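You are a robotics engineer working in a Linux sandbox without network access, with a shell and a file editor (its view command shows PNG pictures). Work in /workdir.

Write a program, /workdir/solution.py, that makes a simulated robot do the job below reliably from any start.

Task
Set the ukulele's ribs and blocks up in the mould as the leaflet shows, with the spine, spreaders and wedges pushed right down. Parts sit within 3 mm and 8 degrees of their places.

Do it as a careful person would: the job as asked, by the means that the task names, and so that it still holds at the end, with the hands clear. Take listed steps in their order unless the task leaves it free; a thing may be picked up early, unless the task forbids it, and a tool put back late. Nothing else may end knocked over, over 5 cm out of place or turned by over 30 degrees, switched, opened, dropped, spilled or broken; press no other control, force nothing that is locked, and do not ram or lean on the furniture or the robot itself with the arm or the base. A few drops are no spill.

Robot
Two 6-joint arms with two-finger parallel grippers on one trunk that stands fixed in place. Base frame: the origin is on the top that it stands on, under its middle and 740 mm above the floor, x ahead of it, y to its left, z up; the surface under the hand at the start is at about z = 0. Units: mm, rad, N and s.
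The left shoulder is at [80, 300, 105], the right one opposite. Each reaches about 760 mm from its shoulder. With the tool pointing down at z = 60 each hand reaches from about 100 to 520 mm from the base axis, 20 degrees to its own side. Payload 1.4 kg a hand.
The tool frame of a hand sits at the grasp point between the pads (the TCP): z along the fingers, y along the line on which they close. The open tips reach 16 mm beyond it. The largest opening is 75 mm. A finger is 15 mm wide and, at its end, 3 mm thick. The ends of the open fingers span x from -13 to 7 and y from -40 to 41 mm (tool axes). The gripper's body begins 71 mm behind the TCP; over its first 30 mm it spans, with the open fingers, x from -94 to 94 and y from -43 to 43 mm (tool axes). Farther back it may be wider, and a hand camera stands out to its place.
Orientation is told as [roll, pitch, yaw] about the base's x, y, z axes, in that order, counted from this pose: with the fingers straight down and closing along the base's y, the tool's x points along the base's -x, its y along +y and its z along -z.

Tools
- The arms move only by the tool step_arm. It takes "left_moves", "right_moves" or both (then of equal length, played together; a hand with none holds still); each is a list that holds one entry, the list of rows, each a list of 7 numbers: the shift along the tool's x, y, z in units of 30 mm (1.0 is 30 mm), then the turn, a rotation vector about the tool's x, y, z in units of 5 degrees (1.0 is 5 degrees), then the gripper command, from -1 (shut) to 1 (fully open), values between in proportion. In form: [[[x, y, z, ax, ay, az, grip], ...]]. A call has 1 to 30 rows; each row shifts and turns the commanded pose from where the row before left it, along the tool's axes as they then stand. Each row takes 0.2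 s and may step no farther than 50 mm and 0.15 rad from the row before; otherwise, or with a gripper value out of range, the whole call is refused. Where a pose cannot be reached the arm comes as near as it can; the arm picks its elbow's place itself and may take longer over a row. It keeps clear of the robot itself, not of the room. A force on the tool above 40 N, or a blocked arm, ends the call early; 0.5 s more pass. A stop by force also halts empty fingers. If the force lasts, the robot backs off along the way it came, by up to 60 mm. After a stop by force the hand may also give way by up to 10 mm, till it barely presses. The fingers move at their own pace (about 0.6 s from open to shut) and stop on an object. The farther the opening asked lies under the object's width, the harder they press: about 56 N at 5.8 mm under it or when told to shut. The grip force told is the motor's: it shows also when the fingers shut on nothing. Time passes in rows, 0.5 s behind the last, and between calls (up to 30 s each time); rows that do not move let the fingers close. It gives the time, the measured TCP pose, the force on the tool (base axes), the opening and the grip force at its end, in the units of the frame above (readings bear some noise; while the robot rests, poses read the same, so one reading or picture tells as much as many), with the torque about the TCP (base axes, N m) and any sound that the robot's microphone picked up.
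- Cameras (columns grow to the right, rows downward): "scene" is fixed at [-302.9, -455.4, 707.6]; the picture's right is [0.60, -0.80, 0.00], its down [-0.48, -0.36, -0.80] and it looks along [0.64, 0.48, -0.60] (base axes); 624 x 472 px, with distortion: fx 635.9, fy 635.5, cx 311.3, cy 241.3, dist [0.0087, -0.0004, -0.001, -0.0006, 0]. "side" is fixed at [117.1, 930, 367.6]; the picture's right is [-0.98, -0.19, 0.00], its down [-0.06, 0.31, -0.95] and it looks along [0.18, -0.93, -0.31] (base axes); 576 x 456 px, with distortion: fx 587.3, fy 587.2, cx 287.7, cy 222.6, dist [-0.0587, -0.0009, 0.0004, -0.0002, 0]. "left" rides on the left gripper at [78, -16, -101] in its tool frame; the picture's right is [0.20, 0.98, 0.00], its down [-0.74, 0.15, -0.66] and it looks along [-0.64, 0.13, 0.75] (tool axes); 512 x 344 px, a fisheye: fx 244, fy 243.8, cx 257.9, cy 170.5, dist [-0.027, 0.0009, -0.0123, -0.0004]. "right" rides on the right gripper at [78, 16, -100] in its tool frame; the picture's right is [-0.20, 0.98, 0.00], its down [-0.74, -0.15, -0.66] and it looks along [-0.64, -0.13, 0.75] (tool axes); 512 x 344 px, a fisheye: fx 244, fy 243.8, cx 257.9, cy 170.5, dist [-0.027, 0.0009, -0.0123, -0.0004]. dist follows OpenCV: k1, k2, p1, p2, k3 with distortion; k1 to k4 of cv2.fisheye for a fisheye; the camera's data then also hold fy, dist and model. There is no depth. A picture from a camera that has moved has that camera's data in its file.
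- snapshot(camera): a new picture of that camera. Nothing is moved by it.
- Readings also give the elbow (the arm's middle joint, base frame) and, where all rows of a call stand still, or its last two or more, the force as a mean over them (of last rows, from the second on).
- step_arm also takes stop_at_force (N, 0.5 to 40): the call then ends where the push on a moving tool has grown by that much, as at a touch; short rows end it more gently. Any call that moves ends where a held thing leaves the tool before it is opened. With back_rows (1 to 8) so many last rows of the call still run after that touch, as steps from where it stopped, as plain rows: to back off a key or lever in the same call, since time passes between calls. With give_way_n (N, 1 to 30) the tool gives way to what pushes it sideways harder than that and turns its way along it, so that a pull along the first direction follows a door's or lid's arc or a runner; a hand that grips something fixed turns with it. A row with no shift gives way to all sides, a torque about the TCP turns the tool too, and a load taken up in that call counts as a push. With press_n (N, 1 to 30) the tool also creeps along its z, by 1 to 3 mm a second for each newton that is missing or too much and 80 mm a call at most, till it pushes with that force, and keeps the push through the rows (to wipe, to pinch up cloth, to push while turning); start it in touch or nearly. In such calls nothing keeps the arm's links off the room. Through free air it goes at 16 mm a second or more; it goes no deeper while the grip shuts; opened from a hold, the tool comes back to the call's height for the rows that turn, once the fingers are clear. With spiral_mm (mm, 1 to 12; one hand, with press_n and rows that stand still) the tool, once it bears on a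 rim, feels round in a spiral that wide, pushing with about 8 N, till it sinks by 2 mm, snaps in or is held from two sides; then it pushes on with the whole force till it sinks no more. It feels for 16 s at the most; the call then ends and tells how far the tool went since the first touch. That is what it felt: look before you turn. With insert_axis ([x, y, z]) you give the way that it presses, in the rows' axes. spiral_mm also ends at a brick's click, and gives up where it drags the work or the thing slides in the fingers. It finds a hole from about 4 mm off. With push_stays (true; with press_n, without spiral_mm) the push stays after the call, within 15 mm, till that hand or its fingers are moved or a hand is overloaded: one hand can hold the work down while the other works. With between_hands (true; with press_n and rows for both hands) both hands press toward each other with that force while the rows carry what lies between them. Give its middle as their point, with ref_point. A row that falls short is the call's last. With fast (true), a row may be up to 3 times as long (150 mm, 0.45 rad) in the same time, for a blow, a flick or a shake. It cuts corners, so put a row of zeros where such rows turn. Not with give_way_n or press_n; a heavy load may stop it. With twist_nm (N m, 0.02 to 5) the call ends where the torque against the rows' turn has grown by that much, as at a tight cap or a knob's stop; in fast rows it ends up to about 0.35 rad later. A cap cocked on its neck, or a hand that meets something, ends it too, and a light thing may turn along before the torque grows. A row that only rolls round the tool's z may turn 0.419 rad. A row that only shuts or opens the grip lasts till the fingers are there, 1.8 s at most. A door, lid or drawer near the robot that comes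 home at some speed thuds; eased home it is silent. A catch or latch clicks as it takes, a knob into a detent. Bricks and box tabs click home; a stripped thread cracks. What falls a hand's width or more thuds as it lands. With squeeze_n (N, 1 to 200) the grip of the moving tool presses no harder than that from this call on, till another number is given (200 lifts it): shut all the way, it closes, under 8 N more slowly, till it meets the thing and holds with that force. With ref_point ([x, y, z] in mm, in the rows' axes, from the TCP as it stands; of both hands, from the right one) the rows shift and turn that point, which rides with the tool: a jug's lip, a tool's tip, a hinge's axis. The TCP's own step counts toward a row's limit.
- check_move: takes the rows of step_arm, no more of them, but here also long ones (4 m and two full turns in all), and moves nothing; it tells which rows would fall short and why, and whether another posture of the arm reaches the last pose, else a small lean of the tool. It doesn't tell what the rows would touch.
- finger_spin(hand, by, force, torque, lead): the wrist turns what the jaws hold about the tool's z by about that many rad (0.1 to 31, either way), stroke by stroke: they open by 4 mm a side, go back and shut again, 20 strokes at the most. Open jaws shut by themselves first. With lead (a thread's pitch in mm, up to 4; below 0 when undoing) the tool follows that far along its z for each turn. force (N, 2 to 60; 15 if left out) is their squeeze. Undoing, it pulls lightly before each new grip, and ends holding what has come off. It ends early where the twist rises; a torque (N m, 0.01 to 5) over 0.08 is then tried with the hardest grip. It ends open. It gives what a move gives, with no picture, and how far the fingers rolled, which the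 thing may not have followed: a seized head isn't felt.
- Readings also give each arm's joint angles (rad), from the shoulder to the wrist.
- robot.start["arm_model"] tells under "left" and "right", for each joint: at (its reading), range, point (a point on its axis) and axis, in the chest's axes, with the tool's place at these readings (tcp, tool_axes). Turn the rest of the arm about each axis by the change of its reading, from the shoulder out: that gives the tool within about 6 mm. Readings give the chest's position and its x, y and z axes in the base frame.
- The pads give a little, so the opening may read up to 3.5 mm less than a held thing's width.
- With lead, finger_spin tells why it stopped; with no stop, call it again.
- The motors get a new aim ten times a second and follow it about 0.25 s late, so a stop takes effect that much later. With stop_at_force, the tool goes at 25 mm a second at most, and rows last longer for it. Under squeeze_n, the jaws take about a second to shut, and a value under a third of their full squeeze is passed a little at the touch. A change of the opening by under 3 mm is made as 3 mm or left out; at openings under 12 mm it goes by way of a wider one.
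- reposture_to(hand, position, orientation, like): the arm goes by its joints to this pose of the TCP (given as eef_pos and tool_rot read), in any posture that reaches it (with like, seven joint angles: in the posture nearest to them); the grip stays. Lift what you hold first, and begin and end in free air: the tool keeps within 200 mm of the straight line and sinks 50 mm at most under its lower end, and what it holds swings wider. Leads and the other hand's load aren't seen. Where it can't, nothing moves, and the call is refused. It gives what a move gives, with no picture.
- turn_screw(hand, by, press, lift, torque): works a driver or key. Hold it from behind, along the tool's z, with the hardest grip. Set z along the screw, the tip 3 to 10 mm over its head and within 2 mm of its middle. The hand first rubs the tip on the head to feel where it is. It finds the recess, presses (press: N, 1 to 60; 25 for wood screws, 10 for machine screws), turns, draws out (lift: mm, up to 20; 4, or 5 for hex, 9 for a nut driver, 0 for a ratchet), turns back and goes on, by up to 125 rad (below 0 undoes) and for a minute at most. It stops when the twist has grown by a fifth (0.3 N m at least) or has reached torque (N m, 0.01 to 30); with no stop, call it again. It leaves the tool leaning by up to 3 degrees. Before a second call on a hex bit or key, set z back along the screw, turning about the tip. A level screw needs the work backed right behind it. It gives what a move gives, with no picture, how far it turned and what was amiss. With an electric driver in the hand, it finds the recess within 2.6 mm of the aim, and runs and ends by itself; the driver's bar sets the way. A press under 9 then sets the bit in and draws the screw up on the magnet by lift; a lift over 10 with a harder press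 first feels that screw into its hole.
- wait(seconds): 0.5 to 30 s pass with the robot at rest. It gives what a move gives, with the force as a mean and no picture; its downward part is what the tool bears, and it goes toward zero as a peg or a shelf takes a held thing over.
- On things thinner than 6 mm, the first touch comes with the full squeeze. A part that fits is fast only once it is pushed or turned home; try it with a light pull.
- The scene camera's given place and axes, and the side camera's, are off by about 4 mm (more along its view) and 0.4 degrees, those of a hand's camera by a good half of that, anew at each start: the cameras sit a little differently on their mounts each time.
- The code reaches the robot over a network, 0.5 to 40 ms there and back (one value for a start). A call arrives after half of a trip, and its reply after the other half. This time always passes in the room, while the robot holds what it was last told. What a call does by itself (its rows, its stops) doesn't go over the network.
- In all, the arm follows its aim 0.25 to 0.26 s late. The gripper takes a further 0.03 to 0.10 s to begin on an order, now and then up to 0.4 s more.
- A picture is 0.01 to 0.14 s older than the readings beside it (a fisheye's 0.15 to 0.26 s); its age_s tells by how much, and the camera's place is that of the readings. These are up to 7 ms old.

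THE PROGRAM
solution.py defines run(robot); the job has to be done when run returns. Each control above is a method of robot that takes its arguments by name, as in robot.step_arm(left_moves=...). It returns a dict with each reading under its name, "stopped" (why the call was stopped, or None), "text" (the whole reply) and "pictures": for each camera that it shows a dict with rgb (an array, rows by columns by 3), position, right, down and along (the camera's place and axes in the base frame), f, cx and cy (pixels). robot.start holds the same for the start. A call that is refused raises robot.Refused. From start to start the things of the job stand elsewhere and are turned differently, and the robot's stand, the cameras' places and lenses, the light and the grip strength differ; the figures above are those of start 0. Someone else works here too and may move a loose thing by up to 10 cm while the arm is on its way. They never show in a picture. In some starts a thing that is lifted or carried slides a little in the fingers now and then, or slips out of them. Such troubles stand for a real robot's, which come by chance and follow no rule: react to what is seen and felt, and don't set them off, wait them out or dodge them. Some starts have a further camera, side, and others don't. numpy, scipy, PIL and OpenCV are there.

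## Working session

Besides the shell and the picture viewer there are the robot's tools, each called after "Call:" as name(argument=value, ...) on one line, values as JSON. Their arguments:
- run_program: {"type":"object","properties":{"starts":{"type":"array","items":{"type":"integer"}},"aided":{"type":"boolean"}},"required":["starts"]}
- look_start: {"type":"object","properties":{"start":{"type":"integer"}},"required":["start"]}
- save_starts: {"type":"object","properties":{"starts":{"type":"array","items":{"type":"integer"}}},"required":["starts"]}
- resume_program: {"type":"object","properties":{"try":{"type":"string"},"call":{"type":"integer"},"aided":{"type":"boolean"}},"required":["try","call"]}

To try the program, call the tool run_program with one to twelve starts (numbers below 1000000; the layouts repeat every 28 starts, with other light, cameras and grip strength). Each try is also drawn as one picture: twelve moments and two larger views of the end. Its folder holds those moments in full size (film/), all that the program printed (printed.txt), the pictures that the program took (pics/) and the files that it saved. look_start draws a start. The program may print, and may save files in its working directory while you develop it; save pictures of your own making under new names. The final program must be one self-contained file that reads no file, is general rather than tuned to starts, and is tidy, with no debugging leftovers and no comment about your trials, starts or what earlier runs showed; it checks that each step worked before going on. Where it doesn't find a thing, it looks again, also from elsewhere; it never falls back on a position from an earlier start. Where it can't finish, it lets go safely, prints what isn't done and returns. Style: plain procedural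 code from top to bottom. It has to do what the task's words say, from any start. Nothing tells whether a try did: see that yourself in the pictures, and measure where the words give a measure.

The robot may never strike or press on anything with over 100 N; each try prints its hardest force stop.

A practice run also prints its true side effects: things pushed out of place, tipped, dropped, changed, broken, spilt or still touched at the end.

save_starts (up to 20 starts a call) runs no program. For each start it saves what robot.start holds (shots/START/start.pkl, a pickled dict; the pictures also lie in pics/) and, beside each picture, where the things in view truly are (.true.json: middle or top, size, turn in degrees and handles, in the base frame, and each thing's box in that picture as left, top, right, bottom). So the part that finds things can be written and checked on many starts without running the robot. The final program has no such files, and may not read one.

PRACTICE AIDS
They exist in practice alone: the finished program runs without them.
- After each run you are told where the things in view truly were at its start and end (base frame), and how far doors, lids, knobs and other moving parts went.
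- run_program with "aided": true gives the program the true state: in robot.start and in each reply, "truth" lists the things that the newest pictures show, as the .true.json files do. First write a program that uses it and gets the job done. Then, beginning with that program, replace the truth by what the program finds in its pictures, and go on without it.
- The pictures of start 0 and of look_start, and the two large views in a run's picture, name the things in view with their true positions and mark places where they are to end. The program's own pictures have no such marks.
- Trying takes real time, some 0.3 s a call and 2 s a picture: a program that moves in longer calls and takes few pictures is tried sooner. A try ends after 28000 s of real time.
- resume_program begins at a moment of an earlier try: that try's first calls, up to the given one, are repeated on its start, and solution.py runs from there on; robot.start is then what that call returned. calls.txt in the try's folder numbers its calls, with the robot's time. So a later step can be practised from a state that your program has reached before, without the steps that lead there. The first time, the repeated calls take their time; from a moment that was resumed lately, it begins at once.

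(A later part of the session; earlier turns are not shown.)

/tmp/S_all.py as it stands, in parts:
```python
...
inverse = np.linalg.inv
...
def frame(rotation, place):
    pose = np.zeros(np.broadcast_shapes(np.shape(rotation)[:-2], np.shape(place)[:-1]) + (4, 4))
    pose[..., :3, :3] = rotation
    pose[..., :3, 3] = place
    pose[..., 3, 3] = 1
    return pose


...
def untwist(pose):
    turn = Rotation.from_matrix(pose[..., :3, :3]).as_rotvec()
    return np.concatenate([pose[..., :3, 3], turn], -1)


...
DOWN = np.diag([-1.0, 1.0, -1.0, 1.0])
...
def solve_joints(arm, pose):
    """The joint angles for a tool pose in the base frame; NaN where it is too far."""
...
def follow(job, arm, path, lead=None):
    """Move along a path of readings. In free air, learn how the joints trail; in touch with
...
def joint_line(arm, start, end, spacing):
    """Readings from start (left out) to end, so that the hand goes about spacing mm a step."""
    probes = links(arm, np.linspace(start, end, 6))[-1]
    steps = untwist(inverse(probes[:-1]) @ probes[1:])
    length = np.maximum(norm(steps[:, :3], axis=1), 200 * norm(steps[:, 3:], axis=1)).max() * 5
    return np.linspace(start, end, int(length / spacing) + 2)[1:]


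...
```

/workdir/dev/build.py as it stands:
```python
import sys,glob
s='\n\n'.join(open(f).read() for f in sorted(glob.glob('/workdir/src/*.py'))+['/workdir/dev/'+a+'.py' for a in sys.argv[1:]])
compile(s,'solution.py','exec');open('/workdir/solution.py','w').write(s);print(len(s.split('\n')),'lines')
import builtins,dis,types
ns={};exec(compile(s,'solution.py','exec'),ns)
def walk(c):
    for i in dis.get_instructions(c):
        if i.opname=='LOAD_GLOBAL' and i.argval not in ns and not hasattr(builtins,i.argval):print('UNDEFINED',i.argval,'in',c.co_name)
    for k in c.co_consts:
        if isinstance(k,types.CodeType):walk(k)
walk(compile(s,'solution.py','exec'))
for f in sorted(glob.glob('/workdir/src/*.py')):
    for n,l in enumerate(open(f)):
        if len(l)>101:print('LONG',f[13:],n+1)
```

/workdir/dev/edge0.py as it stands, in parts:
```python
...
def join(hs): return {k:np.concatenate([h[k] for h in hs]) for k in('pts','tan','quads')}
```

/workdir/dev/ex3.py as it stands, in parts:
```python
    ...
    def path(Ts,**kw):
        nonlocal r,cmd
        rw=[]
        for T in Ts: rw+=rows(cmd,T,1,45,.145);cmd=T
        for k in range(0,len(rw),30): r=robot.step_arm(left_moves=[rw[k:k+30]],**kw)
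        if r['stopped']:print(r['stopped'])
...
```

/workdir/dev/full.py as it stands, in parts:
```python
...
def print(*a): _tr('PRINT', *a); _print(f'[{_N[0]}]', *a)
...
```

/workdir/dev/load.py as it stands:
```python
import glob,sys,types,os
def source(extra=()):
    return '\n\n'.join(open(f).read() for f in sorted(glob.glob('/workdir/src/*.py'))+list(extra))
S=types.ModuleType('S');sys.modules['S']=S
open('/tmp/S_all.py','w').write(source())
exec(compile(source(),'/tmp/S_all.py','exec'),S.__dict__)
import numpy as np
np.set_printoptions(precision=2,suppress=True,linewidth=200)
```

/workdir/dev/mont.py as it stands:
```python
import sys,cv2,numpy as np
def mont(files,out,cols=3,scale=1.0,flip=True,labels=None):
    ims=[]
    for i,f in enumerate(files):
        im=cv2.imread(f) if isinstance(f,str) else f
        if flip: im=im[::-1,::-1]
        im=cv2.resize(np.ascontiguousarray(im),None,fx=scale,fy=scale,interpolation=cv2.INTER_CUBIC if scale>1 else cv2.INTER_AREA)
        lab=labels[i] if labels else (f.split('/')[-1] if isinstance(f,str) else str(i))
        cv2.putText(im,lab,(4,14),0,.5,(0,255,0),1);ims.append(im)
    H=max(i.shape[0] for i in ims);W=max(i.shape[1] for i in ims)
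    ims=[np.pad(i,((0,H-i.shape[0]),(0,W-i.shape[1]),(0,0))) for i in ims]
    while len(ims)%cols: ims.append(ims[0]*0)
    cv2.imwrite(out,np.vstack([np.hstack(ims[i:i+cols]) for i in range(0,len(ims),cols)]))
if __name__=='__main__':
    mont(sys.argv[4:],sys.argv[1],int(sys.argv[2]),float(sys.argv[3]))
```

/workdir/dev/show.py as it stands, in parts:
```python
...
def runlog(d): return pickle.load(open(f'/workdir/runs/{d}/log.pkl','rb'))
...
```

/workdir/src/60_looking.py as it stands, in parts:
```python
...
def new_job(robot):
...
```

Call:
run_program(starts=[56,57,58,60,61,62])

```text
start 56: the program ran to its end; ended at 539 s after 334 calls; force stops 0; side effects: uk short is still touched; picture: runs/029_start56/film.png
truly, at the start (base frame, mm): bent mahogany rib middle [310.0, -60.0, 28.0], turned -90.0 degrees; bent mahogany rib middle [308.0, 309.0, 28.0], turned 86.0 degrees; wide neck block middle [180.0, -42.0, 36.0], turned -94.0 degrees; narrow tail block middle [138.0, 227.0, 36.0], turned -104.0 degrees; notched spine middle [350.0, -200.0, 20.0], turned -11.0 degrees; long spreader middle [393.0, 399.0, 24.0], turned 168.0 degrees; short spreader middle [211.0, -215.0, 24.0], turned -125.0 degrees; medium spreader middle [210.0, 403.0, 24.0], turned 11.0 degrees; walnut wedge middle [375.0, -32.0, 48.0], turned 0.0 degrees; walnut wedge middle [375.0, 272.0, 48.0], turned 0.0 degrees; black jack socket middle [278.0, -435.0, 11.0], turned -90.0 degrees; brass saddle middle [278.0, 456.0, 7.0], turned -90.0 degrees; leaflet middle [570.0, 108.0, 133.0], turned -89.0 degrees; blue tone potentiometer middle [209.0, -435.0, 18.0], turned -90.0 degrees; brass thumb nut middle [228.0, 458.0, 5.0], turned -90.0 degrees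; brass saddle middle [278.0, 504.0, 7.0], turned -90.0 degrees
truly, at the end (base frame, mm): bent mahogany rib middle [310.0, 80.0, 43.0], turned -90.0 degrees; bent mahogany rib middle [310.0, 161.0, 43.0], turned 90.0 degrees; wide neck block middle [416.0, 120.0, 46.0], turned -90.0 degrees; narrow tail block middle [203.0, 120.0, 46.0], turned -90.0 degrees; notched spine middle [308.0, 120.0, 30.0], turned 0.0 degrees; long spreader middle [249.0, 121.0, 39.0], turned 90.0 degrees; short spreader middle [214.0, -212.0, 97.0], turned -125.0 degrees; medium spreader middle [210.0, 403.0, 24.0], turned 11.0 degrees; walnut wedge middle [375.0, -32.0, 48.0], turned 0.0 degrees; walnut wedge middle [375.0, 272.0, 48.0], turned 0.0 degrees; brass thumb nut middle [228.0, 458.0, 5.0], turned -90.0 degrees; brass thumb nut middle [228.0, 507.0, 5.0], turned -90.0 degrees; brass saddle middle [278.0, 456.0, 7.0], turned -90.0 degrees; brass thumb nut middle [228.0, 556.0, 5.0], turned -90.0 degrees; brass saddle middle [278.0, 504.0, 7.0], turned -90.0 degrees; brass saddle middle [278.0, 552.0, 7.0], turned -90.0 degrees
[276]    [276] STOP stopped in row 5 (left hand): the held thing left the tool; the commanded pose is now the measured one
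[276] Trouble with the long spreader: stopped in row 5 (left hand): the held thing left the tool; the commanded pose is now the measured one.
[330]    [330] REACH t: 534.8 left_eef_pos: [137.9, 455.6, 167.5] left_tool_rot: [-0.004, -0.393, 1.108] left_wrist_force: [1.8, 1.3, 2.4] left_wrist_torque: [0.1, 0.04, -0.02] left_opening: 24.4 left_grip_force: 0.1 left
  r = _umath_linalg.det(a, signature=signature)
[334] Traceback (most recent call last):
  File "solution.py", line 1960, in run
    _run(robot)
    ~~~~^^^^^^^
  File "solution.py", line 1845, in run
    install(job, part)
    ~~~~~~~^^^^^^^^^^^
  File "solution.py", line 1919, in g
    r = f(*a, **k)
  File "solution.py", line 1818, in install
    carry_over(job, plan.arm, plan.target)
    ~~~~~~~~~~^^^^^^^^^^^^^^^^^^^^^^^^^^^^
  File "solution.py", line 1624, in carry_over
    travel(job, arm, joints_for(arm, hover @ inverse(arm.in_hand)))
    ~~~~~~^^^^^^^^^^^^^^^^^^^^^^^^^^^^^^^^^^^^^^^^^^^^^^^^^^^^^^^^^
  File "solution.py", line 974, in travel
    stops = find_way(job, arm, goal, obstacles(job, arm))
  File "solution.py", line 962, in find_way
    poses = tool_pose(arm, np.vstack([joint_line(arm, a, b, 9.0)
                                      ~~~~~~~~~~^^^^^^^^^^^^^^^^
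  File "solution.py", line 918, in joint_line
    steps = untwist(inverse(probes[:-1]) @ probes[1:])
  File "solution.py", line 64, in untwist
    turn = Rotation.from_matrix(pose[..., :3, :3]).as_rotvec()
           ~~~~~~~~~~~~~~~~~~~~^^^^^^^^^^^^^^^^^^^
  File "scipy/spatial/transform/_rotation.pyx", line 1159, in scipy.spatial.transform._rotation.Rotation.from_matrix
    u, s, vh = gufunc(a, signature=signature)
               ~~~~~~^^^^^^^^^^^^^^^^^^^^^^^^
    raise LinAlgError("SVD did not converge")
numpy.linalg.LinAlgError: SVD did not converge

calls 334 cpu 45 t 538.8

start 57: the program ran to its end; ended at 754 s after 519 calls; force stops 0; side effects: none; picture: runs/029_start57/film.png
truly, at the start (base frame, mm): bent mahogany rib middle [366.0, -214.0, 28.0], turned -90.0 degrees; bent mahogany rib middle [360.0, 150.0, 28.0], turned 90.0 degrees; wide neck block middle [208.0, -238.0, 36.0], turned 95.0 degrees; narrow tail block middle [199.0, 69.0, 36.0], turned 174.0 degrees; notched spine middle [433.0, -390.0, 20.0], turned -70.0 degrees; long spreader middle [392.0, 243.0, 24.0], turned -24.0 degrees; short spreader middle [256.0, -395.0, 24.0], turned -95.0 degrees; medium spreader middle [163.0, 131.0, 24.0], turned 15.0 degrees; walnut wedge middle [425.0, -182.0, 48.0], turned 0.0 degrees; walnut wedge middle [425.0, 122.0, 48.0], turned 0.0 degrees; brass saddle middle [328.0, 306.0, 7.0], turned -90.0 degrees; brass saddle middle [328.0, 354.0, 7.0], turned -90.0 degrees; black tailpiece middle [380.0, 390.0, 6.0], turned 0.0 degrees; silver bridge bar middle [437.0, 390.0, 6.0], turned 0.0 degrees; brass thumb nut middle [278.0, 308.0, 5.0], turned -90.0 degrees; brass saddle middle [328.0, 402.0, 7.0], turned -90.0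 degrees
truly, at the end (base frame, mm): bent mahogany rib middle [360.0, -71.0, 43.0], turned -90.0 degrees; bent mahogany rib middle [359.0, 11.0, 43.0], turned 90.0 degrees; wide neck block middle [466.0, -30.0, 46.0], turned 90.0 degrees; narrow tail block middle [252.0, -30.0, 46.0], turned 90.0 degrees; notched spine middle [359.0, -30.0, 30.0], turned 0.0 degrees; long spreader middle [300.0, -30.0, 39.0], turned -90.0 degrees; short spreader middle [382.0, -30.0, 39.0], turned 90.0 degrees; medium spreader middle [428.0, -30.0, 39.0], turned 90.0 degrees; walnut wedge middle [451.0, -30.0, 54.0], turned 0.0 degrees; walnut wedge middle [267.0, -31.0, 54.0], turned 0.0 degrees; white spacer collar middle [227.0, 450.0, 4.0], turned -90.0 degrees; white spacer collar middle [227.0, 398.0, 4.0], turned -90.0 degrees; large volume potentiometer middle [119.0, -585.0, 18.0], turned -90.0 degrees; brass thumb nut middle [278.0, 455.0, 5.0], turned -90.0 degrees; brass thumb nut middle [278.0, 406.0, 5.0], turned -90.0 degrees; large volume potentiometer middle [189.0, -585.0, 18.0], turned -90.0 degrees
[425] Trouble with the neck wedge: the fingers did not close on it as they should.
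[519] All parts are in their places.
calls 519 cpu 81 t 754.4

start 58: the program ran to its end; ended at 1074 s after 772 calls; force stops 0; side effects: uk short is still touched; picture: runs/029_start58/film.png
truly, at the start (base frame, mm): bent mahogany rib middle [310.0, -160.0, 28.0], turned -90.0 degrees; bent mahogany rib middle [310.0, 200.0, 28.0], turned 90.0 degrees; wide neck block middle [155.0, -135.0, 36.0], turned -117.0 degrees; narrow tail block middle [123.0, 49.0, 36.0], turned 175.0 degrees; notched spine middle [368.0, -305.0, 20.0], turned 80.0 degrees; long spreader middle [379.0, 308.0, 24.0], turned -31.0 degrees; short spreader middle [101.0, -144.0, 24.0], turned 98.0 degrees; medium spreader middle [211.0, 294.0, 24.0], turned -9.0 degrees; walnut wedge middle [375.0, -132.0, 48.0], turned 0.0 degrees; walnut wedge middle [375.0, 172.0, 48.0], turned 0.0 degrees; brass saddle middle [278.0, 356.0, 7.0], turned -90.0 degrees; silver bridge bar middle [387.0, 440.0, 6.0], turned 0.0 degrees; black tailpiece middle [330.0, 440.0, 6.0], turned 0.0 degrees; brass saddle middle [278.0, 404.0, 7.0], turned -90.0 degrees; brass thumb nut middle [228.0, 358.0, 5.0], turned -90.0 degrees; brass saddle middle [278.0, 452.0, 7.0], turned -90.0 degrees
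truly, at the end (base frame, mm): bent mahogany rib middle [309.0, -20.0, 43.0], turned -90.0 degrees; bent mahogany rib middle [310.0, 61.0, 43.0], turned 90.0 degrees; wide neck block middle [416.0, 20.0, 46.0], turned -90.0 degrees; narrow tail block middle [202.0, 21.0, 46.0], turned -90.0 degrees; notched spine middle [310.0, 20.0, 30.0], turned 0.0 degrees; long spreader middle [251.0, 20.0, 39.0], turned -86.0 degrees; short spreader middle [332.0, 22.0, 124.0], turned 90.0 degrees; medium spreader middle [211.0, 294.0, 24.0], turned -9.0 degrees; walnut wedge middle [375.0, -132.0, 48.0], turned 0.0 degrees; walnut wedge middle [375.0, 172.0, 48.0], turned 0.0 degrees; white spacer collar middle [177.0, 448.0, 4.0], turned -90.0 degrees; brass thumb nut middle [228.0, 456.0, 5.0], turned -90.0 degrees; brass thumb nut middle [228.0, 407.0, 5.0], turned -90.0 degrees; brass saddle middle [278.0, 452.0, 7.0], turned -90.0 degrees; brass saddle middle [278.0, 404.0, 7.0], turned -90.0 degrees; leaflet middle [571.0, 19.0, 133.0], turned -89.0 degrees
hort spreader: it does not go into its place.
[500] Trouble with the short spreader: it does not go into its place.
[568] Trouble with the short spreader: it does not go into its place.
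[636] Trouble with the short spreader: it does not go into its place.
[704] Trouble with the short spreader: it does not go into its place.
[772] Trouble with the short spreader: it does not go into its place.
[772] Stopping: the short spreader could not be set in its place.
  r = _umath_linalg.det(a, signature=signature)
[772] Traceback (most recent call last):
  File "solution.py", line 1960, in run
    _run(robot)
    ~~~~^^^^^^^
  File "solution.py", line 1848, in run
    withdraw(job)
    ~~~~~~~~^^^^^
  File "solution.py", line 1835, in withdraw
    put_down(job, arm, stopovers(job, arm.held)[0])
    ~~~~~~~~^^^^^^^^^^^^^^^^^^^^^^^^^^^^^^^^^^^^^^^
  File "solution.py", line 1641, in put_down
    carry_over(job, arm, spot)
    ~~~~~~~~~~^^^^^^^^^^^^^^^^
  File "solution.py", line 1624, in carry_over
    travel(job, arm, joints_for(arm, hover @ inverse(arm.in_hand)))
    ~~~~~~^^^^^^^^^^^^^^^^^^^^^^^^^^^^^^^^^^^^^^^^^^^^^^^^^^^^^^^^^
  File "solution.py", line 974, in travel
    stops = find_way(job, arm, goal, obstacles(job, arm))
  File "solution.py", line 962, in find_way
    poses = tool_pose(arm, np.vstack([joint_line(arm, a, b, 9.0)
                                      ~~~~~~~~~~^^^^^^^^^^^^^^^^
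  File "solution.py", line 918, in joint_line
    steps = untwist(inverse(probes[:-1]) @ probes[1:])
  File "solution.py", line 64, in untwist
    turn = Rotation.from_matrix(pose[..., :3, :3]).as_rotvec()
           ~~~~~~~~~~~~~~~~~~~~^^^^^^^^^^^^^^^^^^^
  File "scipy/spatial/transform/_rotation.pyx", line 1159, in scipy.spatial.transform._rotation.Rotation.from_matrix
    u, s, vh = gufunc(a, signature=signature)
               ~~~~~~^^^^^^^^^^^^^^^^^^^^^^^^
    raise LinAlgError("SVD did not converge")
numpy.linalg.LinAlgError: SVD did not converge

calls 772 cpu 186 t 1074.0

start 60: the program ran to its end; ended at 975 s after 517 calls; force stops 0; side effects: none; picture: runs/029_start60/film.png
truly, at the start (base frame, mm): bent mahogany rib middle [314.0, -175.0, 28.0], turned -85.0 degrees; bent mahogany rib middle [310.0, 200.0, 28.0], turned 90.0 degrees; wide neck block middle [126.0, -51.0, 36.0], turned -66.0 degrees; narrow tail block middle [233.0, 166.0, 36.0], turned -112.0 degrees; notched spine middle [330.0, -351.0, 20.0], turned 141.0 degrees; long spreader middle [507.0, 310.0, 24.0], turned -157.0 degrees; short spreader middle [101.0, -166.0, 24.0], turned -14.0 degrees; medium spreader middle [95.0, 164.0, 24.0], turned -12.0 degrees; walnut wedge middle [375.0, -132.0, 48.0], turned 0.0 degrees; walnut wedge middle [375.0, 172.0, 48.0], turned 0.0 degrees; brass saddle middle [278.0, 356.0, 7.0], turned -90.0 degrees; silver bridge bar middle [387.0, 440.0, 6.0], turned 0.0 degrees; black tailpiece middle [330.0, 440.0, 6.0], turned 0.0 degrees; brass saddle middle [278.0, 404.0, 7.0], turned -90.0 degrees; brass thumb nut middle [228.0, 358.0, 5.0], turned -90.0 degrees; brass saddle middle [278.0, 452.0, 7.0], turned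 -90.0 degrees
truly, at the end (base frame, mm): bent mahogany rib middle [309.0, -21.0, 43.0], turned -90.0 degrees; bent mahogany rib middle [310.0, 60.0, 43.0], turned 89.0 degrees; wide neck block middle [415.0, 20.0, 46.0], turned 90.0 degrees; narrow tail block middle [202.0, 20.0, 46.0], turned -89.0 degrees; notched spine middle [309.0, 19.0, 30.0], turned 0.0 degrees; long spreader middle [507.0, 310.0, 24.0], turned -157.0 degrees; short spreader middle [101.0, -166.0, 24.0], turned -14.0 degrees; medium spreader middle [88.0, 172.0, 24.0], turned -11.0 degrees; walnut wedge middle [375.0, -132.0, 48.0], turned 0.0 degrees; large volume potentiometer middle [139.0, -535.0, 18.0], turned -90.0 degrees; large volume potentiometer middle [69.0, -535.0, 18.0], turned -90.0 degrees; blue tone potentiometer middle [209.0, -535.0, 18.0], turned -90.0 degrees; black jack socket middle [278.0, -535.0, 11.0], turned -90.0 degrees; brass thumb nut middle [228.0, 358.0, 5.0], turned -90.0 degrees; tapered control panel middle [70.0, -700.0, 11.0], turned -90.0 degrees; brass saddle middle [278.0, 356.0, 7.0], turned -90.0 degrees
[283] Trouble with the long spreader: the long spreader was not found.
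[310] Trouble with the long spreader: the long spreader was not found.
[337] Trouble with the long spreader: the long spreader was not found.
[363] Trouble with the long spreader: the long spreader was not found.
[395]    [395] REACH t: 834.2 left_eef_pos: [49.3, 175.2, 81.2] left_tool_rot: [0.005, -0.161, 2.932] left_wrist_force: [-0.9, 1.2, 1.6] left_wrist_torque: [0.1, -0.03, 0.0] left_opening: 35.9 left_grip_force: 0.1 left_jo
[397]    [397] REACH t: 835.8 left_eef_pos: [49.4, 176.6, 78.8] left_tool_rot: [0.0, -0.159, 2.932] left_wrist_force: [0.0, -1.7, 2.4] left_wrist_torque: [0.11, -0.01, -0.05] left_opening: 35.9 left_grip_force: 0.1 left_j
[398]    [398] REACH t: 837.8 left_eef_pos: [49.1, 176.3, 79.1] left_tool_rot: [0.002, -0.159, 2.936] left_wrist_force: [0.4, -1.9, 2.4] left_wrist_torque: [0.05, 0.01, -0.03] left_opening: 35.9 left_grip_force: 0.0 left_
[400] Trouble with the long spreader: the fingers did not close on it as they should.
[401]    [401] REACH t: 841.6 left_eef_pos: [48.6, 170.8, 128.6] left_tool_rot: [0.024, -0.16, 2.929] left_wrist_force: [1.8, 1.7, -2.9] left_wrist_torque: [-0.12, 0.01, 0.0] left_opening: 35.9 left_grip_force: 0.1 left_j
[490] Trouble with the long spreader: it does not go into its place.
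[513]    [513] REACH t: 969.5 left_eef_pos: [94.0, 175.2, 67.4] left_tool_rot: [0.001, -0.107, -0.164] left_wrist_force: [-0.2, 1.0, -0.8] left_wrist_torque: [-0.05, 0.05, -0.01] left_opening: 36.3 left_grip_force: 0.0 le
[515] Trouble with the long spreader: the fingers did not close on it as they should.
[516] Stopping: the long spreader could not be set in its place.
[517]    [517] REACH t: 975.1 left_eef_pos: [102.2, 175.2, 159.1] left_tool_rot: [-0.034, -0.129, -0.127] left_wrist_force: [-1.8, 0.9, -3.5] left_wrist_torque: [-0.11, 0.0, 0.05] left_opening: 35.9 left_grip_force: 0.1 l
[517] Not done: long spreader, short spreader, medium spreader, neck wedge, tail wedge
calls 517 cpu 127 t 975.1

start 61: the program ran to its end; ended at 946 s after 806 calls; force stops 0; side effects: uk medium is still touched; picture: runs/029_start61/film.png
truly, at the start (base frame, mm): bent mahogany rib middle [364.0, -218.0, 28.0], turned -90.0 degrees; bent mahogany rib middle [367.0, 155.0, 28.0], turned 88.0 degrees; wide neck block middle [291.0, -182.0, 36.0], turned -85.0 degrees; narrow tail block middle [172.0, 83.0, 36.0], turned -106.0 degrees; notched spine middle [439.0, -401.0, 20.0], turned 36.0 degrees; long spreader middle [339.0, 247.0, 24.0], turned 19.0 degrees; short spreader middle [260.0, -322.0, 24.0], turned -138.0 degrees; medium spreader middle [145.0, 207.0, 24.0], turned -155.0 degrees; walnut wedge middle [425.0, -182.0, 48.0], turned 0.0 degrees; walnut wedge middle [425.0, 122.0, 48.0], turned 0.0 degrees; brass saddle middle [328.0, 306.0, 7.0], turned -90.0 degrees; brass saddle middle [328.0, 354.0, 7.0], turned -90.0 degrees; black tailpiece middle [380.0, 390.0, 6.0], turned 0.0 degrees; silver bridge bar middle [437.0, 390.0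, 6.0], turned 0.0 degrees; brass thumb nut middle [278.0, 308.0, 5.0], turned -90.0 degrees; brass saddle middle [328.0, 402.0, 7.0], turned -90.0 degrees
truly, at the end (base frame, mm): bent mahogany rib middle [359.0, -71.0, 43.0], turned -90.0 degrees; bent mahogany rib middle [360.0, 11.0, 43.0], turned 90.0 degrees; wide neck block middle [466.0, -30.0, 46.0], turned -91.0 degrees; narrow tail block middle [253.0, -30.0, 46.0], turned -91.0 degrees; notched spine middle [358.0, -30.0, 30.0], turned 0.0 degrees; long spreader middle [300.0, -29.0, 39.0], turned -90.0 degrees; short spreader middle [381.0, -31.0, 39.0], turned -90.0 degrees; medium spreader middle [432.0, -33.0, 118.0], turned 91.0 degrees; walnut wedge middle [425.0, -182.0, 48.0], turned 0.0 degrees; walnut wedge middle [425.0, 122.0, 48.0], turned 0.0 degrees; leaflet middle [625.0, -49.0, 133.0], turned -90.0 degrees; large volume potentiometer middle [119.0, -585.0, 18.0], turned -90.0 degrees; large volume potentiometer middle [189.0, -585.0, 18.0], turned -90.0 degrees; blue tone potentiometer middle [259.0, -585.0, 18.0], turned -90.0 degrees; black jack socket middle [328.0, -585.0, 11.0], turned -90.0 degrees; tapered control panel middle [120.0, -750.0, 11.0], turned -90.0 degrees
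 spreader: it does not go into its place.
[540] Trouble with the medium spreader: it does not go into its place.
[602] Trouble with the medium spreader: it does not go into its place.
[670] Trouble with the medium spreader: it does not go into its place.
[738] Trouble with the medium spreader: it does not go into its place.
[806] Trouble with the medium spreader: it does not go into its place.
[806] Stopping: the medium spreader could not be set in its place.
  r = _umath_linalg.det(a, signature=signature)
[806] Traceback (most recent call last):
  File "solution.py", line 1960, in run
    _run(robot)
    ~~~~^^^^^^^
  File "solution.py", line 1848, in run
    withdraw(job)
    ~~~~~~~~^^^^^
  File "solution.py", line 1835, in withdraw
    put_down(job, arm, stopovers(job, arm.held)[0])
    ~~~~~~~~^^^^^^^^^^^^^^^^^^^^^^^^^^^^^^^^^^^^^^^
  File "solution.py", line 1641, in put_down
    carry_over(job, arm, spot)
    ~~~~~~~~~~^^^^^^^^^^^^^^^^
  File "solution.py", line 1624, in carry_over
    travel(job, arm, joints_for(arm, hover @ inverse(arm.in_hand)))
    ~~~~~~^^^^^^^^^^^^^^^^^^^^^^^^^^^^^^^^^^^^^^^^^^^^^^^^^^^^^^^^^
  File "solution.py", line 974, in travel
    stops = find_way(job, arm, goal, obstacles(job, arm))
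  File "solution.py", line 962, in find_way
    poses = tool_pose(arm, np.vstack([joint_line(arm, a, b, 9.0)
                                      ~~~~~~~~~~^^^^^^^^^^^^^^^^
  File "solution.py", line 918, in joint_line
    steps = untwist(inverse(probes[:-1]) @ probes[1:])
  File "solution.py", line 64, in untwist
    turn = Rotation.from_matrix(pose[..., :3, :3]).as_rotvec()
           ~~~~~~~~~~~~~~~~~~~~^^^^^^^^^^^^^^^^^^^
  File "scipy/spatial/transform/_rotation.pyx", line 1159, in scipy.spatial.transform._rotation.Rotation.from_matrix
    u, s, vh = gufunc(a, signature=signature)
               ~~~~~~^^^^^^^^^^^^^^^^^^^^^^^^
    raise LinAlgError("SVD did not converge")
numpy.linalg.LinAlgError: SVD did not converge

calls 806 cpu 90 t 945.9

start 62: the program ran to its end; ended at 758 s after 496 calls; force stops 0; side effects: none; picture: runs/029_start62/film.png
truly, at the start (base frame, mm): bent mahogany rib middle [360.0, -60.0, 28.0], turned -90.0 degrees; bent mahogany rib middle [360.0, 300.0, 28.0], turned 90.0 degrees; wide neck block middle [215.0, -29.0, 36.0], turned -76.0 degrees; narrow tail block middle [157.0, 266.0, 36.0], turned 157.0 degrees; notched spine middle [386.0, -212.0, 20.0], turned -159.0 degrees; long spreader middle [491.0, 414.0, 24.0], turned 26.0 degrees; short spreader middle [170.0, -175.0, 24.0], turned 99.0 degrees; medium spreader middle [310.0, 376.0, 24.0], turned 179.0 degrees; walnut wedge middle [425.0, -32.0, 48.0], turned 0.0 degrees; walnut wedge middle [425.0, 272.0, 48.0], turned 0.0 degrees; black jack socket middle [328.0, -435.0, 11.0], turned -90.0 degrees; brass saddle middle [328.0, 456.0, 7.0], turned -90.0 degrees; blue tone potentiometer middle [259.0, -435.0, 18.0], turned -90.0 degrees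; brass thumb nut middle [278.0, 458.0, 5.0], turned -90.0 degrees; brass saddle middle [328.0, 504.0, 7.0], turned -90.0 degrees; brass thumb nut middle [278.0, 507.0, 5.0], turned -90.0 degrees
truly, at the end (base frame, mm): bent mahogany rib middle [360.0, 81.0, 43.0], turned -90.0 degrees; bent mahogany rib middle [360.0, 161.0, 43.0], turned 90.0 degrees; wide neck block middle [465.0, 120.0, 46.0], turned 89.0 degrees; narrow tail block middle [334.0, 281.0, 8.0], turned -99.0 degrees; notched spine middle [386.0, -212.0, 20.0], turned -159.0 degrees; long spreader middle [491.0, 414.0, 24.0], turned 26.0 degrees; short spreader middle [170.0, -175.0, 24.0], turned 99.0 degrees; medium spreader middle [310.0, 376.0, 24.0], turned 179.0 degrees; walnut wedge middle [425.0, -32.0, 48.0], turned 0.0 degrees; walnut wedge middle [425.0, 272.0, 48.0], turned 0.0 degrees; large volume potentiometer middle [119.0, -435.0, 18.0], turned -90.0 degrees; large volume potentiometer middle [189.0, -435.0, 18.0], turned -90.0 degrees; blue tone potentiometer middle [259.0, -435.0, 18.0], turned -90.0 degrees; brass thumb nut middle [278.0, 458.0, 5.0], turned -90.0 degrees; white spacer collar middle [227.0, 548.0, 4.0], turned -90.0 degrees; tapered control panel middle [120.0, -600.0, 11.0], turned -90.0 degrees
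[171]    [171] REACH t: 313.2 left_eef_pos: [161.3, 276.1, 101.4] left_tool_rot: [-0.063, -0.026, 1.236] left_wrist_force: [2.5, -0.3, 2.3] left_wrist_torque: [0.0, 0.08, 0.08] left_opening: 50.1 left_grip_force: 0.2 left
[172]    [172] REACH t: 314.2 left_eef_pos: [161.3, 276.1, 101.3] left_tool_rot: [-0.063, -0.026, 1.236] left_wrist_force: [2.3, -0.8, 3.1] left_wrist_torque: [0.05, 0.05, 0.06] left_opening: 50.1 left_grip_force: 0.1 lef
[174] Trouble with the tail block: the fingers did not close on it as they should.
[175]    [175] REACH t: 318.0 left_eef_pos: [165.4, 278.8, 136.2] left_tool_rot: [-0.084, -0.038, 1.237] left_wrist_force: [-1.2, -1.3, -4.0] left_wrist_torque: [0.05, -0.03, 0.01] left_opening: 50.1 left_grip_force: 0.1 
[184]    [184] STOP stopped in row 11 (left hand): the arm was blocked (arm near the robot's body); the commanded pose is now the measured one
[184] Trouble with the tail block: stopped in row 11 (left hand): the arm was blocked (arm near the robot's body); the commanded pose is now the measured one.
[188]    [188] REACH t: 344.5 left_eef_pos: [165.3, 276.1, 94.2] left_tool_rot: [-0.068, -0.033, 1.253] left_wrist_force: [1.5, -1.0, 1.8] left_wrist_torque: [0.09, 0.07, 0.04] left_opening: 50.4 left_grip_force: 0.1 left
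[190] Trouble with the tail block: the fingers did not close on it as they should.
[191]    [191] REACH t: 349.1 left_eef_pos: [168.9, 277.2, 140.4] left_tool_rot: [-0.072, -0.035, 1.256] left_wrist_force: [-2.1, -1.8, -3.9] left_wrist_torque: [0.12, -0.07, 0.01] left_opening: 50.1 left_grip_force: 0.0 
[212]    [212] REACH t: 389.1 left_eef_pos: [277.3, 113.3, 197.9] left_tool_rot: [-0.079, -0.094, 0.136] left_wrist_force: [-4.4, 2.4, -4.1] left_wrist_torque: [-0.06, -0.03, 0.02] left_opening: 28.7 left_grip_force: 57.2
[277] Trouble with the tail block: it does not go into its place.
[345] Trouble with the tail block: it does not go into its place.
[413] Trouble with the tail block: it does not go into its place.
[481] Trouble with the tail block: it does not go into its place.
[481] Stopping: the tail block could not be set in its place.
[496] Not done: tail block, spine, long spreader, short spreader, medium spreader, neck wedge, tail wedge
calls 496 cpu 59 t 758.1
```

```bash
cd /workdir/runs; cat > ../dev/summ.py <<'EOF'
import sys,glob,re
for d in sorted(glob.glob(f'/workdir/runs/{sys.argv[1]}*')):
    out=[];cur=None
    for l in open(d+'/trace.txt'):
        n=l.split(']')[0][1:]
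        if '== checkpoint' in l: out.append(f'\n  {n}:{l.split(" ",5)[5].strip()}:')
        elif 'PLAN' in l:
            m=re.search(r'(left|right) cost (\S+) tilt (\d+)',l);out.append(f'[{m[1][0]} c{m[2]} t{m[3]}]')
        elif '-> passed' in l: out.append('+')
        elif '-> FAILED' in l: out.append('x')
        elif 'PRINT' in l and 'REACH' in l: out.append('R')
        elif 'PRINT Trouble' in l: out.append(f'<{n} '+l.split(': ',1)[1].strip()[:32]+'>')
        elif 'FIND_AGAIN' in l: out.append('?')
        elif 'PRINT' in l and 'STOP' not in l: out.append('\n  '+l.strip()[:70])
    s=''.join(out)
    if len(sys.argv)<3: s=re.sub(r'\n  \d+:[a-z ]+:\[[^\]]*\]\++(?=\n)','',s)
    print(d.split('/')[-1],s)
EOF
python3 ../dev/summ.py 029 all; grep -h "FOUND" 029_start60/trace.txt | cut -c1-600 | head -3
```

```text
029_start56 
  53:left rib:[l c1.8 t0]+
  90:right rib:[r c2.6 t16]+x+
  142:neck block:[l c2.7 t16]++
  178:tail block:[l c2.4 t0]+x+
  224:spine:[r c3.3 t24]+
  261:long spreader:[l c2.0 t0]<276 stopped in row 5 (left hand): th>?[l c2.0 t0]+++
  321:short spreader:[r c4.2 t24]R
  [334] PRINT Traceback (most recent call last):
029_start57 
  53:left rib:[l c2.2 t8]+
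  83:right rib:[r c2.2 t8]++
  124:neck block:[r c0.7 t0][r c3.1 t24]++
  187:tail block:[r c2.9 t8]++
  224:spine:[r c1.2 t8]+
  260:long spreader:[l c2.4 t8]+++
  303:short spreader:[r c2.3 t8]+xx++
  365:medium spreader:[r c2.6 t16]+++
  417:neck wedge:[r c3.4 t32]<425 the fingers did not close on it >?[r c3.4 t32]+++
  475:tail wedge:[l c3.9 t32]+++
  [519] PRINT All parts are in their places.
029_start58 
  52:left rib:[l c1.9 t0]+
  82:right rib:[r c2.2 t8]++
  122:neck block:[l c3.1 t24]++
  158:tail block:[l c2.0 t0]++
  197:spine:[r c1.4 t8]+
  235:long spreader:[l c2.2 t8]+++
  282:short spreader:[r c2.7 t16]Rxxxxxx<364 it does not go into its place.>xxxxxx<432 it does not go into its place.>xxxxxx<500 it does not go into its place.>xxxxxx<568 it does not go into its place.>xxxxxx<636 it does not go into its place.>xxxxxx<704 it does not go into its place.>xxxxxx<772 it does not go into its place.>
  [772] PRINT Stopping: the short spreader could not be set in its place
  [772] PRINT Traceback (most recent call last):
029_start60 
  55:left rib:[l c1.8 t0]+
  91:right rib:[r c2.2 t8]++
  128:neck block:[l c3.0 t24]++
  165:tail block:[l c2.2 t0]++
  200:spine:[r c1.1 t0][r c1.2 t8]+
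  257:long spreader:?<283 the long spreader was not found.>?<310 the long spreader was not found.>?<337 the long spreader was not found.>?<363 the long spreader was not found.>?[l c2.2 t8]RRR<400 the fingers did not close on it >R?[l c2.2 t8]xxxxxx<490 it does not go into its place.>[l c2.2 t8]R<515 the fingers did not close on it >
  [516] PRINT Stopping: the long spreader could not be set in its place.R
  [517] PRINT Not done: long spreader, short spreader, medium spreader, 
029_start61 
  54:left rib:[l c2.2 t8]+
  87:right rib:[r c2.2 t8]++
  128:neck block:[r c3.1 t24]++
  161:tail block:[r c2.0 t0]++
  196:spine:[r c1.2 t8]+
  228:long spreader:[l c2.2 t8]+++
  273:short spreader:[r c2.4 t8]+++
  322:medium spreader:[l c2.7 t16]Rxxxxxx<404 it does not go into its place.>xxxxxx<472 it does not go into its place.>xxxxxx<540 it does not go into its place.>xxxxxx<602 it does not go into its place.>xxxxxx<670 it does not go into its place.>xxxxxx<738 it does not go into its place.>xxxxxx<806 it does not go into its place.>
  [806] PRINT Stopping: the medium spreader could not be set in its plac
  [806] PRINT Traceback (most recent call last):
029_start62 
  51:left rib:[l c1.8 t0]+
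  88:right rib:[r c2.7 t16]++
  129:neck block:[l c2.7 t16]++
  166:tail block:[l c3.7 t0]RR<174 the fingers did not close on it >R?[l c3.7 t0]<184 stopped in row 11 (left hand): t>[l c3.7 t0]R<190 the fingers did not close on it >R?[l c3.7 t0]Rxxxxxx<277 it does not go into its place.>xxxxxx<345 it does not go into its place.>xxxxxx<413 it does not go into its place.>xxxxxx<481 it does not go into its place.>
  [481] PRINT Stopping: the tail block could not be set in its place.
  [496] PRINT Not done: tail block, spine, long spreader, short spreader
[55] FOUND [('left rib', (0, 190, 0, 0.64)), ('right rib', (6, -204, 5, 0.71)), ('neck block', (-185, -71, -66, 0.72)), ('tail block', (-77, 146, -112, 0.68)), ('spine', (22, -370, 141, 0.57)), ('long spreader', None), ('short spreader', (-209, -186, -15, 0.54)), ('medium spreader', (181, 284, 23, 0.49)), ('neck wedge', (65, 153, 0, 0.0)), ('tail wedge', (66, -152, -174, 0.0)), ('wedge holder', (65, 153, 0, 0.55)), ('wedge holder', (66, -151, 93, 0.52))]
[283] FOUND [('long spreader', None), ('short spreader', (-209, -186, -15, 0.54)), ('medium spreader', (181, 284, 23, 0.49)), ('neck wedge', (65, 153, 0, 0.0)), ('tail wedge', (66, -152, -174, 0.0)), ('wedge holder', (65, 153, 0, 0.55)), ('wedge holder', (66, -151, 93, 0.52))]
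[310] FOUND [('long spreader', None), ('short spreader', (-209, -186, -15, 0.54)), ('medium spreader', (181, 284, 23, 0.49)), ('neck wedge', (65, 153, 0, 0.0)), ('tail wedge', (66, -152, -174, 0.0)), ('wedge holder', (65, 153, 0, 0.55)), ('wedge holder', (66, -151, 93, 0.52))]
```

```bash
cd /workdir/runs; f(){ awk -v a=$2 -v b=$3 '{n=substr($1,2)+0} n>=a && n<=b' $1/trace.txt | cut -c1-${4:-200}; echo; }; f 029_start56 321 334 330 | head -7; f 029_start58 282 312 330; f 029_start61 322 346 330; f 029_start62 166 226 260; f 029_start57 417 428
```

```text
[321] LETGO q0.85/119 -60.1   0.6  15.3   0.2   0.2  89.7
[321] SEATED long spreader  -0.6   0.6   0.0   0.0   0.0  -0.3 t 516.6
[321] == checkpoint t 516.6 short spreader
[321] PLAN short spreader right cost 4.2 tilt 24 tcp [26.3  0.  35.5] open 36 w 16.0 src [ -98. -335.   55.] tgt [22.  0. 14. 90.]
[330] PRINT    [330] REACH t: 534.8 left_eef_pos: [137.9, 455.6, 167.5] left_tool_rot: [-0.004, -0.393, 1.108] left_wrist_force: [1.8, 1.3, 2.4] left_wrist_torque: [0.1, 0.04, -0.02] left_opening: 24.4 left_grip_force: 0.1 left
[334]    watch -116.4 -329.4  57.2   1.8  -0.9 -34.6 q0.73/314 op14.6 [ 0 -1 -4] ih 
[334] TAKEN short spreader off plan  -2.7  -0.2 -25.1   0.3   0.3   0.6 op 14.6
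[282] LETGO q0.83/105 -59.3  -0.3  14.6  -0.3   0.3 -85.9
[282] SEATED long spreader   0.2  -0.3   0.0   0.0   0.0   4.1 t 458.0
[282] == checkpoint t 458.0 short spreader
[282] PLAN short spreader right cost 2.7 tilt 16 tcp [-20.5  -0.   40. ] open 36 w 16.0 src [-209. -163.  -83.] tgt [ 22.   0.  14. -90.]
[292] PRINT    [292] REACH t: 479.9 left_eef_pos: [131.5, 454.1, 167.0] left_tool_rot: [0.021, -0.384, 1.117] left_wrist_force: [0.9, 1.2, 1.4] left_wrist_torque: [0.02, -0.08, -0.05] left_opening: 24.2 left_grip_force: 0.0 lef
[296]    watch -231.8 -163.4  42.3  -0.1   0.1   7.7 q0.63/619 op15.0 [ 1  1 -2] ih 
[296] TAKEN short spreader off plan   0.1   0.4 -13.6   0.2  -0.1   0.2 op 15.0
[298]    watch   0.2  -2.2  64.9  -1.1   0.8  -0.1 q0.55/1148 op15.0 [-5 -4 -2] ih 
[298]   gate rise 54.8 aside [0. 0.]
[300]    watch  -2.4  -0.6  64.9  -0.6   0.6  -0.2 q0.55/1120 op15.0 [6 7 3] ih 
[302]    watch  -2.3  -0.4  67.1  -0.2   0.3  -0.1 q0.56/1109 op15.0 [4 7 2] ih 
[304]    watch  -2.1  -0.5  68.1  -0.1   0.1  -0.0 q0.56/1106 op15.0 [2 3 0] ih 
[306]    watch   0.3   1.8  71.6   0.4  -0.3   0.2 q0.55/1081 op15.0 [4 5 3] ih 
[308]    watch  -1.8  -1.1  64.8   0.5  -0.5   0.2 q0.54/1125 op15.0 [4 6 2] ih 
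[308]   -> FAILED
[309]   gate rise 54.8 aside [ 0.1 -0.1]
[311]    watch  -2.4  -2.4  71.0   0.1  -0.0   0.0 q0.55/1103 op14.9 [6 7 3] ih 

[322] LETGO q0.72/59  21.8  -1.0  14.3   0.2   0.7  89.7
[322] SEATED short spreader  -0.7  -1.0   0.0   0.0   0.0  -0.3 t 507.1
[322] == checkpoint t 507.1 medium spreader
[322] PLAN medium spreader left cost 2.7 tilt 16 tcp [32.5 -0.  40. ] open 36 w 16.0 src [-216.  237. -154.] tgt [68.  0. 14. 90.]
[332] PRINT    [332] REACH t: 528.7 left_eef_pos: [99.9, 172.2, 57.7] left_tool_rot: [-0.105, -0.223, 0.476] left_wrist_force: [-2.7, 0.0, 2.6] left_wrist_torque: [0.03, 0.1, 0.02] left_opening: 36.2 left_grip_force: 0.1 left_j
[336]    watch -281.1 232.8  39.6  -0.7  -0.4 -65.5 q0.76/402 op15.0 [ 0  2 -3] ih 
[336] TAKEN medium spreader off plan  -0.7  -0.1 -10.2  -0.2  -0.0  -0.4 op 15.0
[338]    watch  10.1  -6.7  68.4  -1.2  -2.0   0.2 q0.64/1150 op15.0 [-8  4 -4] ih 
[338]   gate rise 54.8 aside [0. 0.]
[340]    watch   2.2  -0.5  58.5   0.3   0.1   0.2 q0.63/1156 op15.0 [ 6 -4  1] ih 
[342]    watch   2.0  -0.7  59.0   0.2   0.1   0.2 q0.63/1157 op15.0 [ 6 -5  2] ih 
[344]    watch   2.3  -0.6  62.2  -0.0  -0.2   0.2 q0.63/1165 op15.0 [ 1 -2 -2] ih 
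[346]    watch   0.7   0.7  72.8  -0.6  -1.0   0.2 q0.63/1171 op15.0 [ 7 -6  2] ih 

[166] LETGO q0.66/128 106.5   0.3   9.1  -0.1  -0.6  89.5
[166] SEATED neck block   0.5   0.3   0.0   0.0   0.0  -0.5 t 304.8
[166] == checkpoint t 304.8 tail block
[166] PLAN tail block left cost 3.7 tilt 0 tcp [ 0.   3.  71.4] open 50 w 30.0 src [-203.  146.  -23.] tgt [-107.    0.   10.  -90.]
[171] PRINT    [171] REACH t: 313.2 left_eef_pos: [161.3, 276.1, 101.4] left_tool_rot: [-0.063, -0.026, 1.236] left_wrist_force: [2.5, -0.3, 2.3] left_wrist_torque: [0.0, 0.08, 0.08] left_opening: 50.1 left_grip_force: 0.2 left
[172] PRINT    [172] REACH t: 314.2 left_eef_pos: [161.3, 276.1, 101.3] left_tool_rot: [-0.063, -0.026, 1.236] left_wrist_force: [2.3, -0.8, 3.1] left_wrist_torque: [0.05, 0.05, 0.06] left_opening: 50.1 left_grip_force: 0.1 lef
[174] PRINT Trouble with the tail block: the fingers did not close on it as they should.
[175] PRINT    [175] REACH t: 318.0 left_eef_pos: [165.4, 278.8, 136.2] left_tool_rot: [-0.084, -0.038, 1.237] left_wrist_force: [-1.2, -1.3, -4.0] left_wrist_torque: [0.05, -0.03, 0.01] left_opening: 50.1 left_grip_force: 0.1 
[175] FIND_AGAIN tail block
[183] FOUND [('tail block', (-203, 145, 157, 0.63)), ('spine', (25, -333, -159, 0.53)), ('long spreader', (132, 294, 26, 0.53)), ('short spreader', (-190, -295, -81, 0.61)), ('medium spreader', (-50, 255, -1, 0.58)), ('neck wedge', (65, -152, -1, 0.0)), ('tail
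[183] PLAN tail block left cost 3.7 tilt 0 tcp [-0.  -3.  71.4] open 50 w 30.0 src [-203.  145.  157.] tgt [-107.    0.   10.   90.]
[184] PRINT    [184] STOP stopped in row 11 (left hand): the arm was blocked (arm near the robot's body); the commanded pose is now the measured one
[184] PRINT Trouble with the tail block: stopped in row 11 (left hand): the arm was blocked (arm near the robot's body); the commanded pose is now the measured one.
[184] PLAN tail block left cost 3.7 tilt 0 tcp [-0.  -3.  71.4] open 50 w 30.0 src [-203.  145.  157.] tgt [-107.    0.   10.   90.]
[188] PRINT    [188] REACH t: 344.5 left_eef_pos: [165.3, 276.1, 94.2] left_tool_rot: [-0.068, -0.033, 1.253] left_wrist_force: [1.5, -1.0, 1.8] left_wrist_torque: [0.09, 0.07, 0.04] left_opening: 50.4 left_grip_force: 0.1 left
[190] PRINT Trouble with the tail block: the fingers did not close on it as they should.
[191] PRINT    [191] REACH t: 349.1 left_eef_pos: [168.9, 277.2, 140.4] left_tool_rot: [-0.072, -0.035, 1.256] left_wrist_force: [-2.1, -1.8, -3.9] left_wrist_torque: [0.12, -0.07, 0.01] left_opening: 50.1 left_grip_force: 0.0 
[191] FIND_AGAIN tail block
[199] FOUND [('tail block', (-203, 145, 157, 0.62)), ('spine', (25, -333, -159, 0.53)), ('long spreader', (132, 294, 26, 0.53)), ('short spreader', (-190, -295, -81, 0.61)), ('medium spreader', (-50, 255, -1, 0.58)), ('neck wedge', (65, -152, -1, 0.0)), ('tail
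[199] PLAN tail block left cost 3.7 tilt 0 tcp [-0.  -3.  71.4] open 50 w 30.0 src [-203.  145.  157.] tgt [-107.    0.   10.   90.]
[209]    watch -81.9 143.0  50.1  -1.6  -1.5  63.6 q0.73/291 op28.7 [-2 -2 -3] ih 
[209] TAKEN tail block off plan   0.4   3.9 -14.4   0.8  -0.1  -2.2 op 28.7
[211]    watch  14.2  -1.7  86.4  -0.8  -1.9  -0.1 q0.74/617 op28.7 [-3  2 -3] ih 
[211]   gate rise 59.6 aside [5. 2.]
[212] PRINT    [212] REACH t: 389.1 left_eef_pos: [277.3, 113.3, 197.9] left_tool_rot: [-0.079, -0.094, 0.136] left_wrist_force: [-4.4, 2.4, -4.1] left_wrist_torque: [-0.06, -0.03, 0.02] left_opening: 28.7 left_grip_force: 57.2
[213]    watch  22.5  -5.2  94.5  -1.6  -2.6   0.2 q0.71/603 op28.7 [-4  2 -4] ih 
[215]    watch  20.7   1.8  92.1   0.3  -0.7   1.3 q0.72/616 op28.9 [-2  0  0] ih 
[217]    watch  22.8  -5.7  90.3  -0.7  -2.1  -0.2 q0.72/612 op28.9 [0 1 2] ih 
[219]    watch  15.5   1.9  93.2   0.8  -0.9   0.1 q0.72/631 op28.9 [-1 -1  0] ih   1.5   0.8   1.8  -0.4  -0.9  -0.1
[221]    watch  21.7  -2.3  81.0  -0.5  -1.0   0.2 q0.72/621 op28.9 [0 0 2] ih 
[221]   -> FAILED
[222]   gate rise 59.6 aside [5.3 1.6]
[224]    watch  14.4   2.7  89.9   0.3   0.1   0.2 q0.72/636 op28.9 [0 1 0] ih 
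[226]    watch  16.5  -2.6  89.3  -0.2  -0.6   0.8 q0.73/628 op28.9 [0 0 2] ih 

[417] LETGO q0.77/79  67.7  -1.5  15.3  -0.2   0.7  90.1
[417] SEATED medium spreader  -0.8  -1.5   0.0   0.0   0.0   0.1 t 610.1
[417] == checkpoint t 610.1 neck wedge
[417] PLAN neck wedge right cost 3.4 tilt 32 tcp [-7.8  0.  85.6] open 34 w 14.0 src [  65. -152.   91.] tgt [91.  0. 10.  0.]
[425] PRINT Trouble with the neck wedge: the fingers did not close on it as they should.
[426] FIND_AGAIN neck wedge
```

```bash
cd /workdir; cat > dev/ex12.py <<'EOF'
def run(robot):
    job = new_job(robot)
    arm = job.arms[0]
    for a in job.arms:
        follow(job, a, joint_line(a, a.joints, a.joints - [0, 0.25, 0, 0, 0, 0], 20.0))
    def rows(poses):
        out = []; c = arm.command
        for p in poses:
            s = untwist(inverse(c) @ p); out.append([*(s[:3] / 30).tolist(), *(np.degrees(s[3:]) / 5).tolist(), 0.0]); c = p
        return out
    def P(x, y, z, r, p, yw): return frame(Rotation.from_euler('xyz', [r, p, yw]).as_matrix(), [x, y, z]) @ DOWN
    print(arm.foot, arm.limits.T)
    for poses in ([P(300, 276, 150, 0, 0, 1.236), P(161, 276, 120, -.06, -.03, 1.236), P(161, 276, 100, -.06, -.03, 1.236), P(161, 276, 70, -.06, -.03, 1.236), P(200, 276, 70, -.06, -.03, 1.236)],
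                  [P(200, 172, 100, -.1, -.22, .476), P(100, 172, 60, -.1, -.22, .476), P(100, 172, 40, -.1, -.22, .476)]):
        r = robot.check_move(left_moves=[rows(poses)])
        print(list(r.keys())); print(r['text'])
        for p in poses: print(solve_joints(arm, p).round(2))
EOF
python3 dev/build.py ex12; python3 - <<'EOF'
import sys;sys.path.insert(0,'/workdir/dev')
from show import *
np.set_printoptions(precision=2,suppress=True,linewidth=200)
for d,ns in (('029_start56',[330]),('029_start58',[292]),('029_start61',[332]),('029_start62',[171,172,184,188,212]),('029_start60',[395,397,513])):
    for m in runlog(d)['moves']:
        if m['n'] in ns: print(d,m['n'],m['arm'],m['cmd'],m['q'])
EOF
```

```text
1870 lines
029_start56 330 right [ 0.51 -0.47  2.57  0.63 -0.2  -0.36] [ 0.52 -0.51  2.46  0.77 -0.17 -0.37]
029_start58 292 right [ 1.28 -0.39  2.48  0.81 -0.16 -0.41] [ 1.29 -0.42  2.42  0.9  -0.14 -0.39]
029_start61 332 left [-1.23 -0.64  2.56  1.15 -0.26 -1.68] [-1.24 -0.66  2.52  1.21 -0.23 -1.69]
029_start62 171 left [ 0.15 -0.7   2.41  1.36  0.02 -1.06] [ 0.16 -0.69  2.37  1.4   0.01 -1.07]
029_start62 172 left [ 0.14 -0.71  2.51  1.26  0.02 -1.06] [ 0.16 -0.69  2.37  1.4   0.01 -1.07]
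029_start62 184 left [ 0.12 -0.69  2.32  1.48 -0.02 -1.09] [ 0.19 -0.65  2.28  1.46  0.   -1.15]
029_start62 188 left [ 0.16 -0.72  2.52  1.27  0.03 -1.06] [ 0.15 -0.69  2.4   1.36  0.   -1.1 ]
029_start62 212 left [-0.61  0.21  1.46  1.52  0.05 -0.71] [-0.61  0.1   1.42  1.5  -0.01 -0.74]
029_start60 395 left [-1.78 -0.59  2.47  1.25  0.14  1.54] [-1.79 -0.6   2.4   1.34  0.16  1.56]
029_start60 397 left [-1.77 -0.62  2.53  1.21  0.13  1.53] [-1.8  -0.6   2.41  1.33  0.16  1.56]
029_start60 513 left [-1.11 -0.49  2.58  0.98 -0.13 -0.92] [-1.14 -0.53  2.43  1.19 -0.09 -0.97]
```

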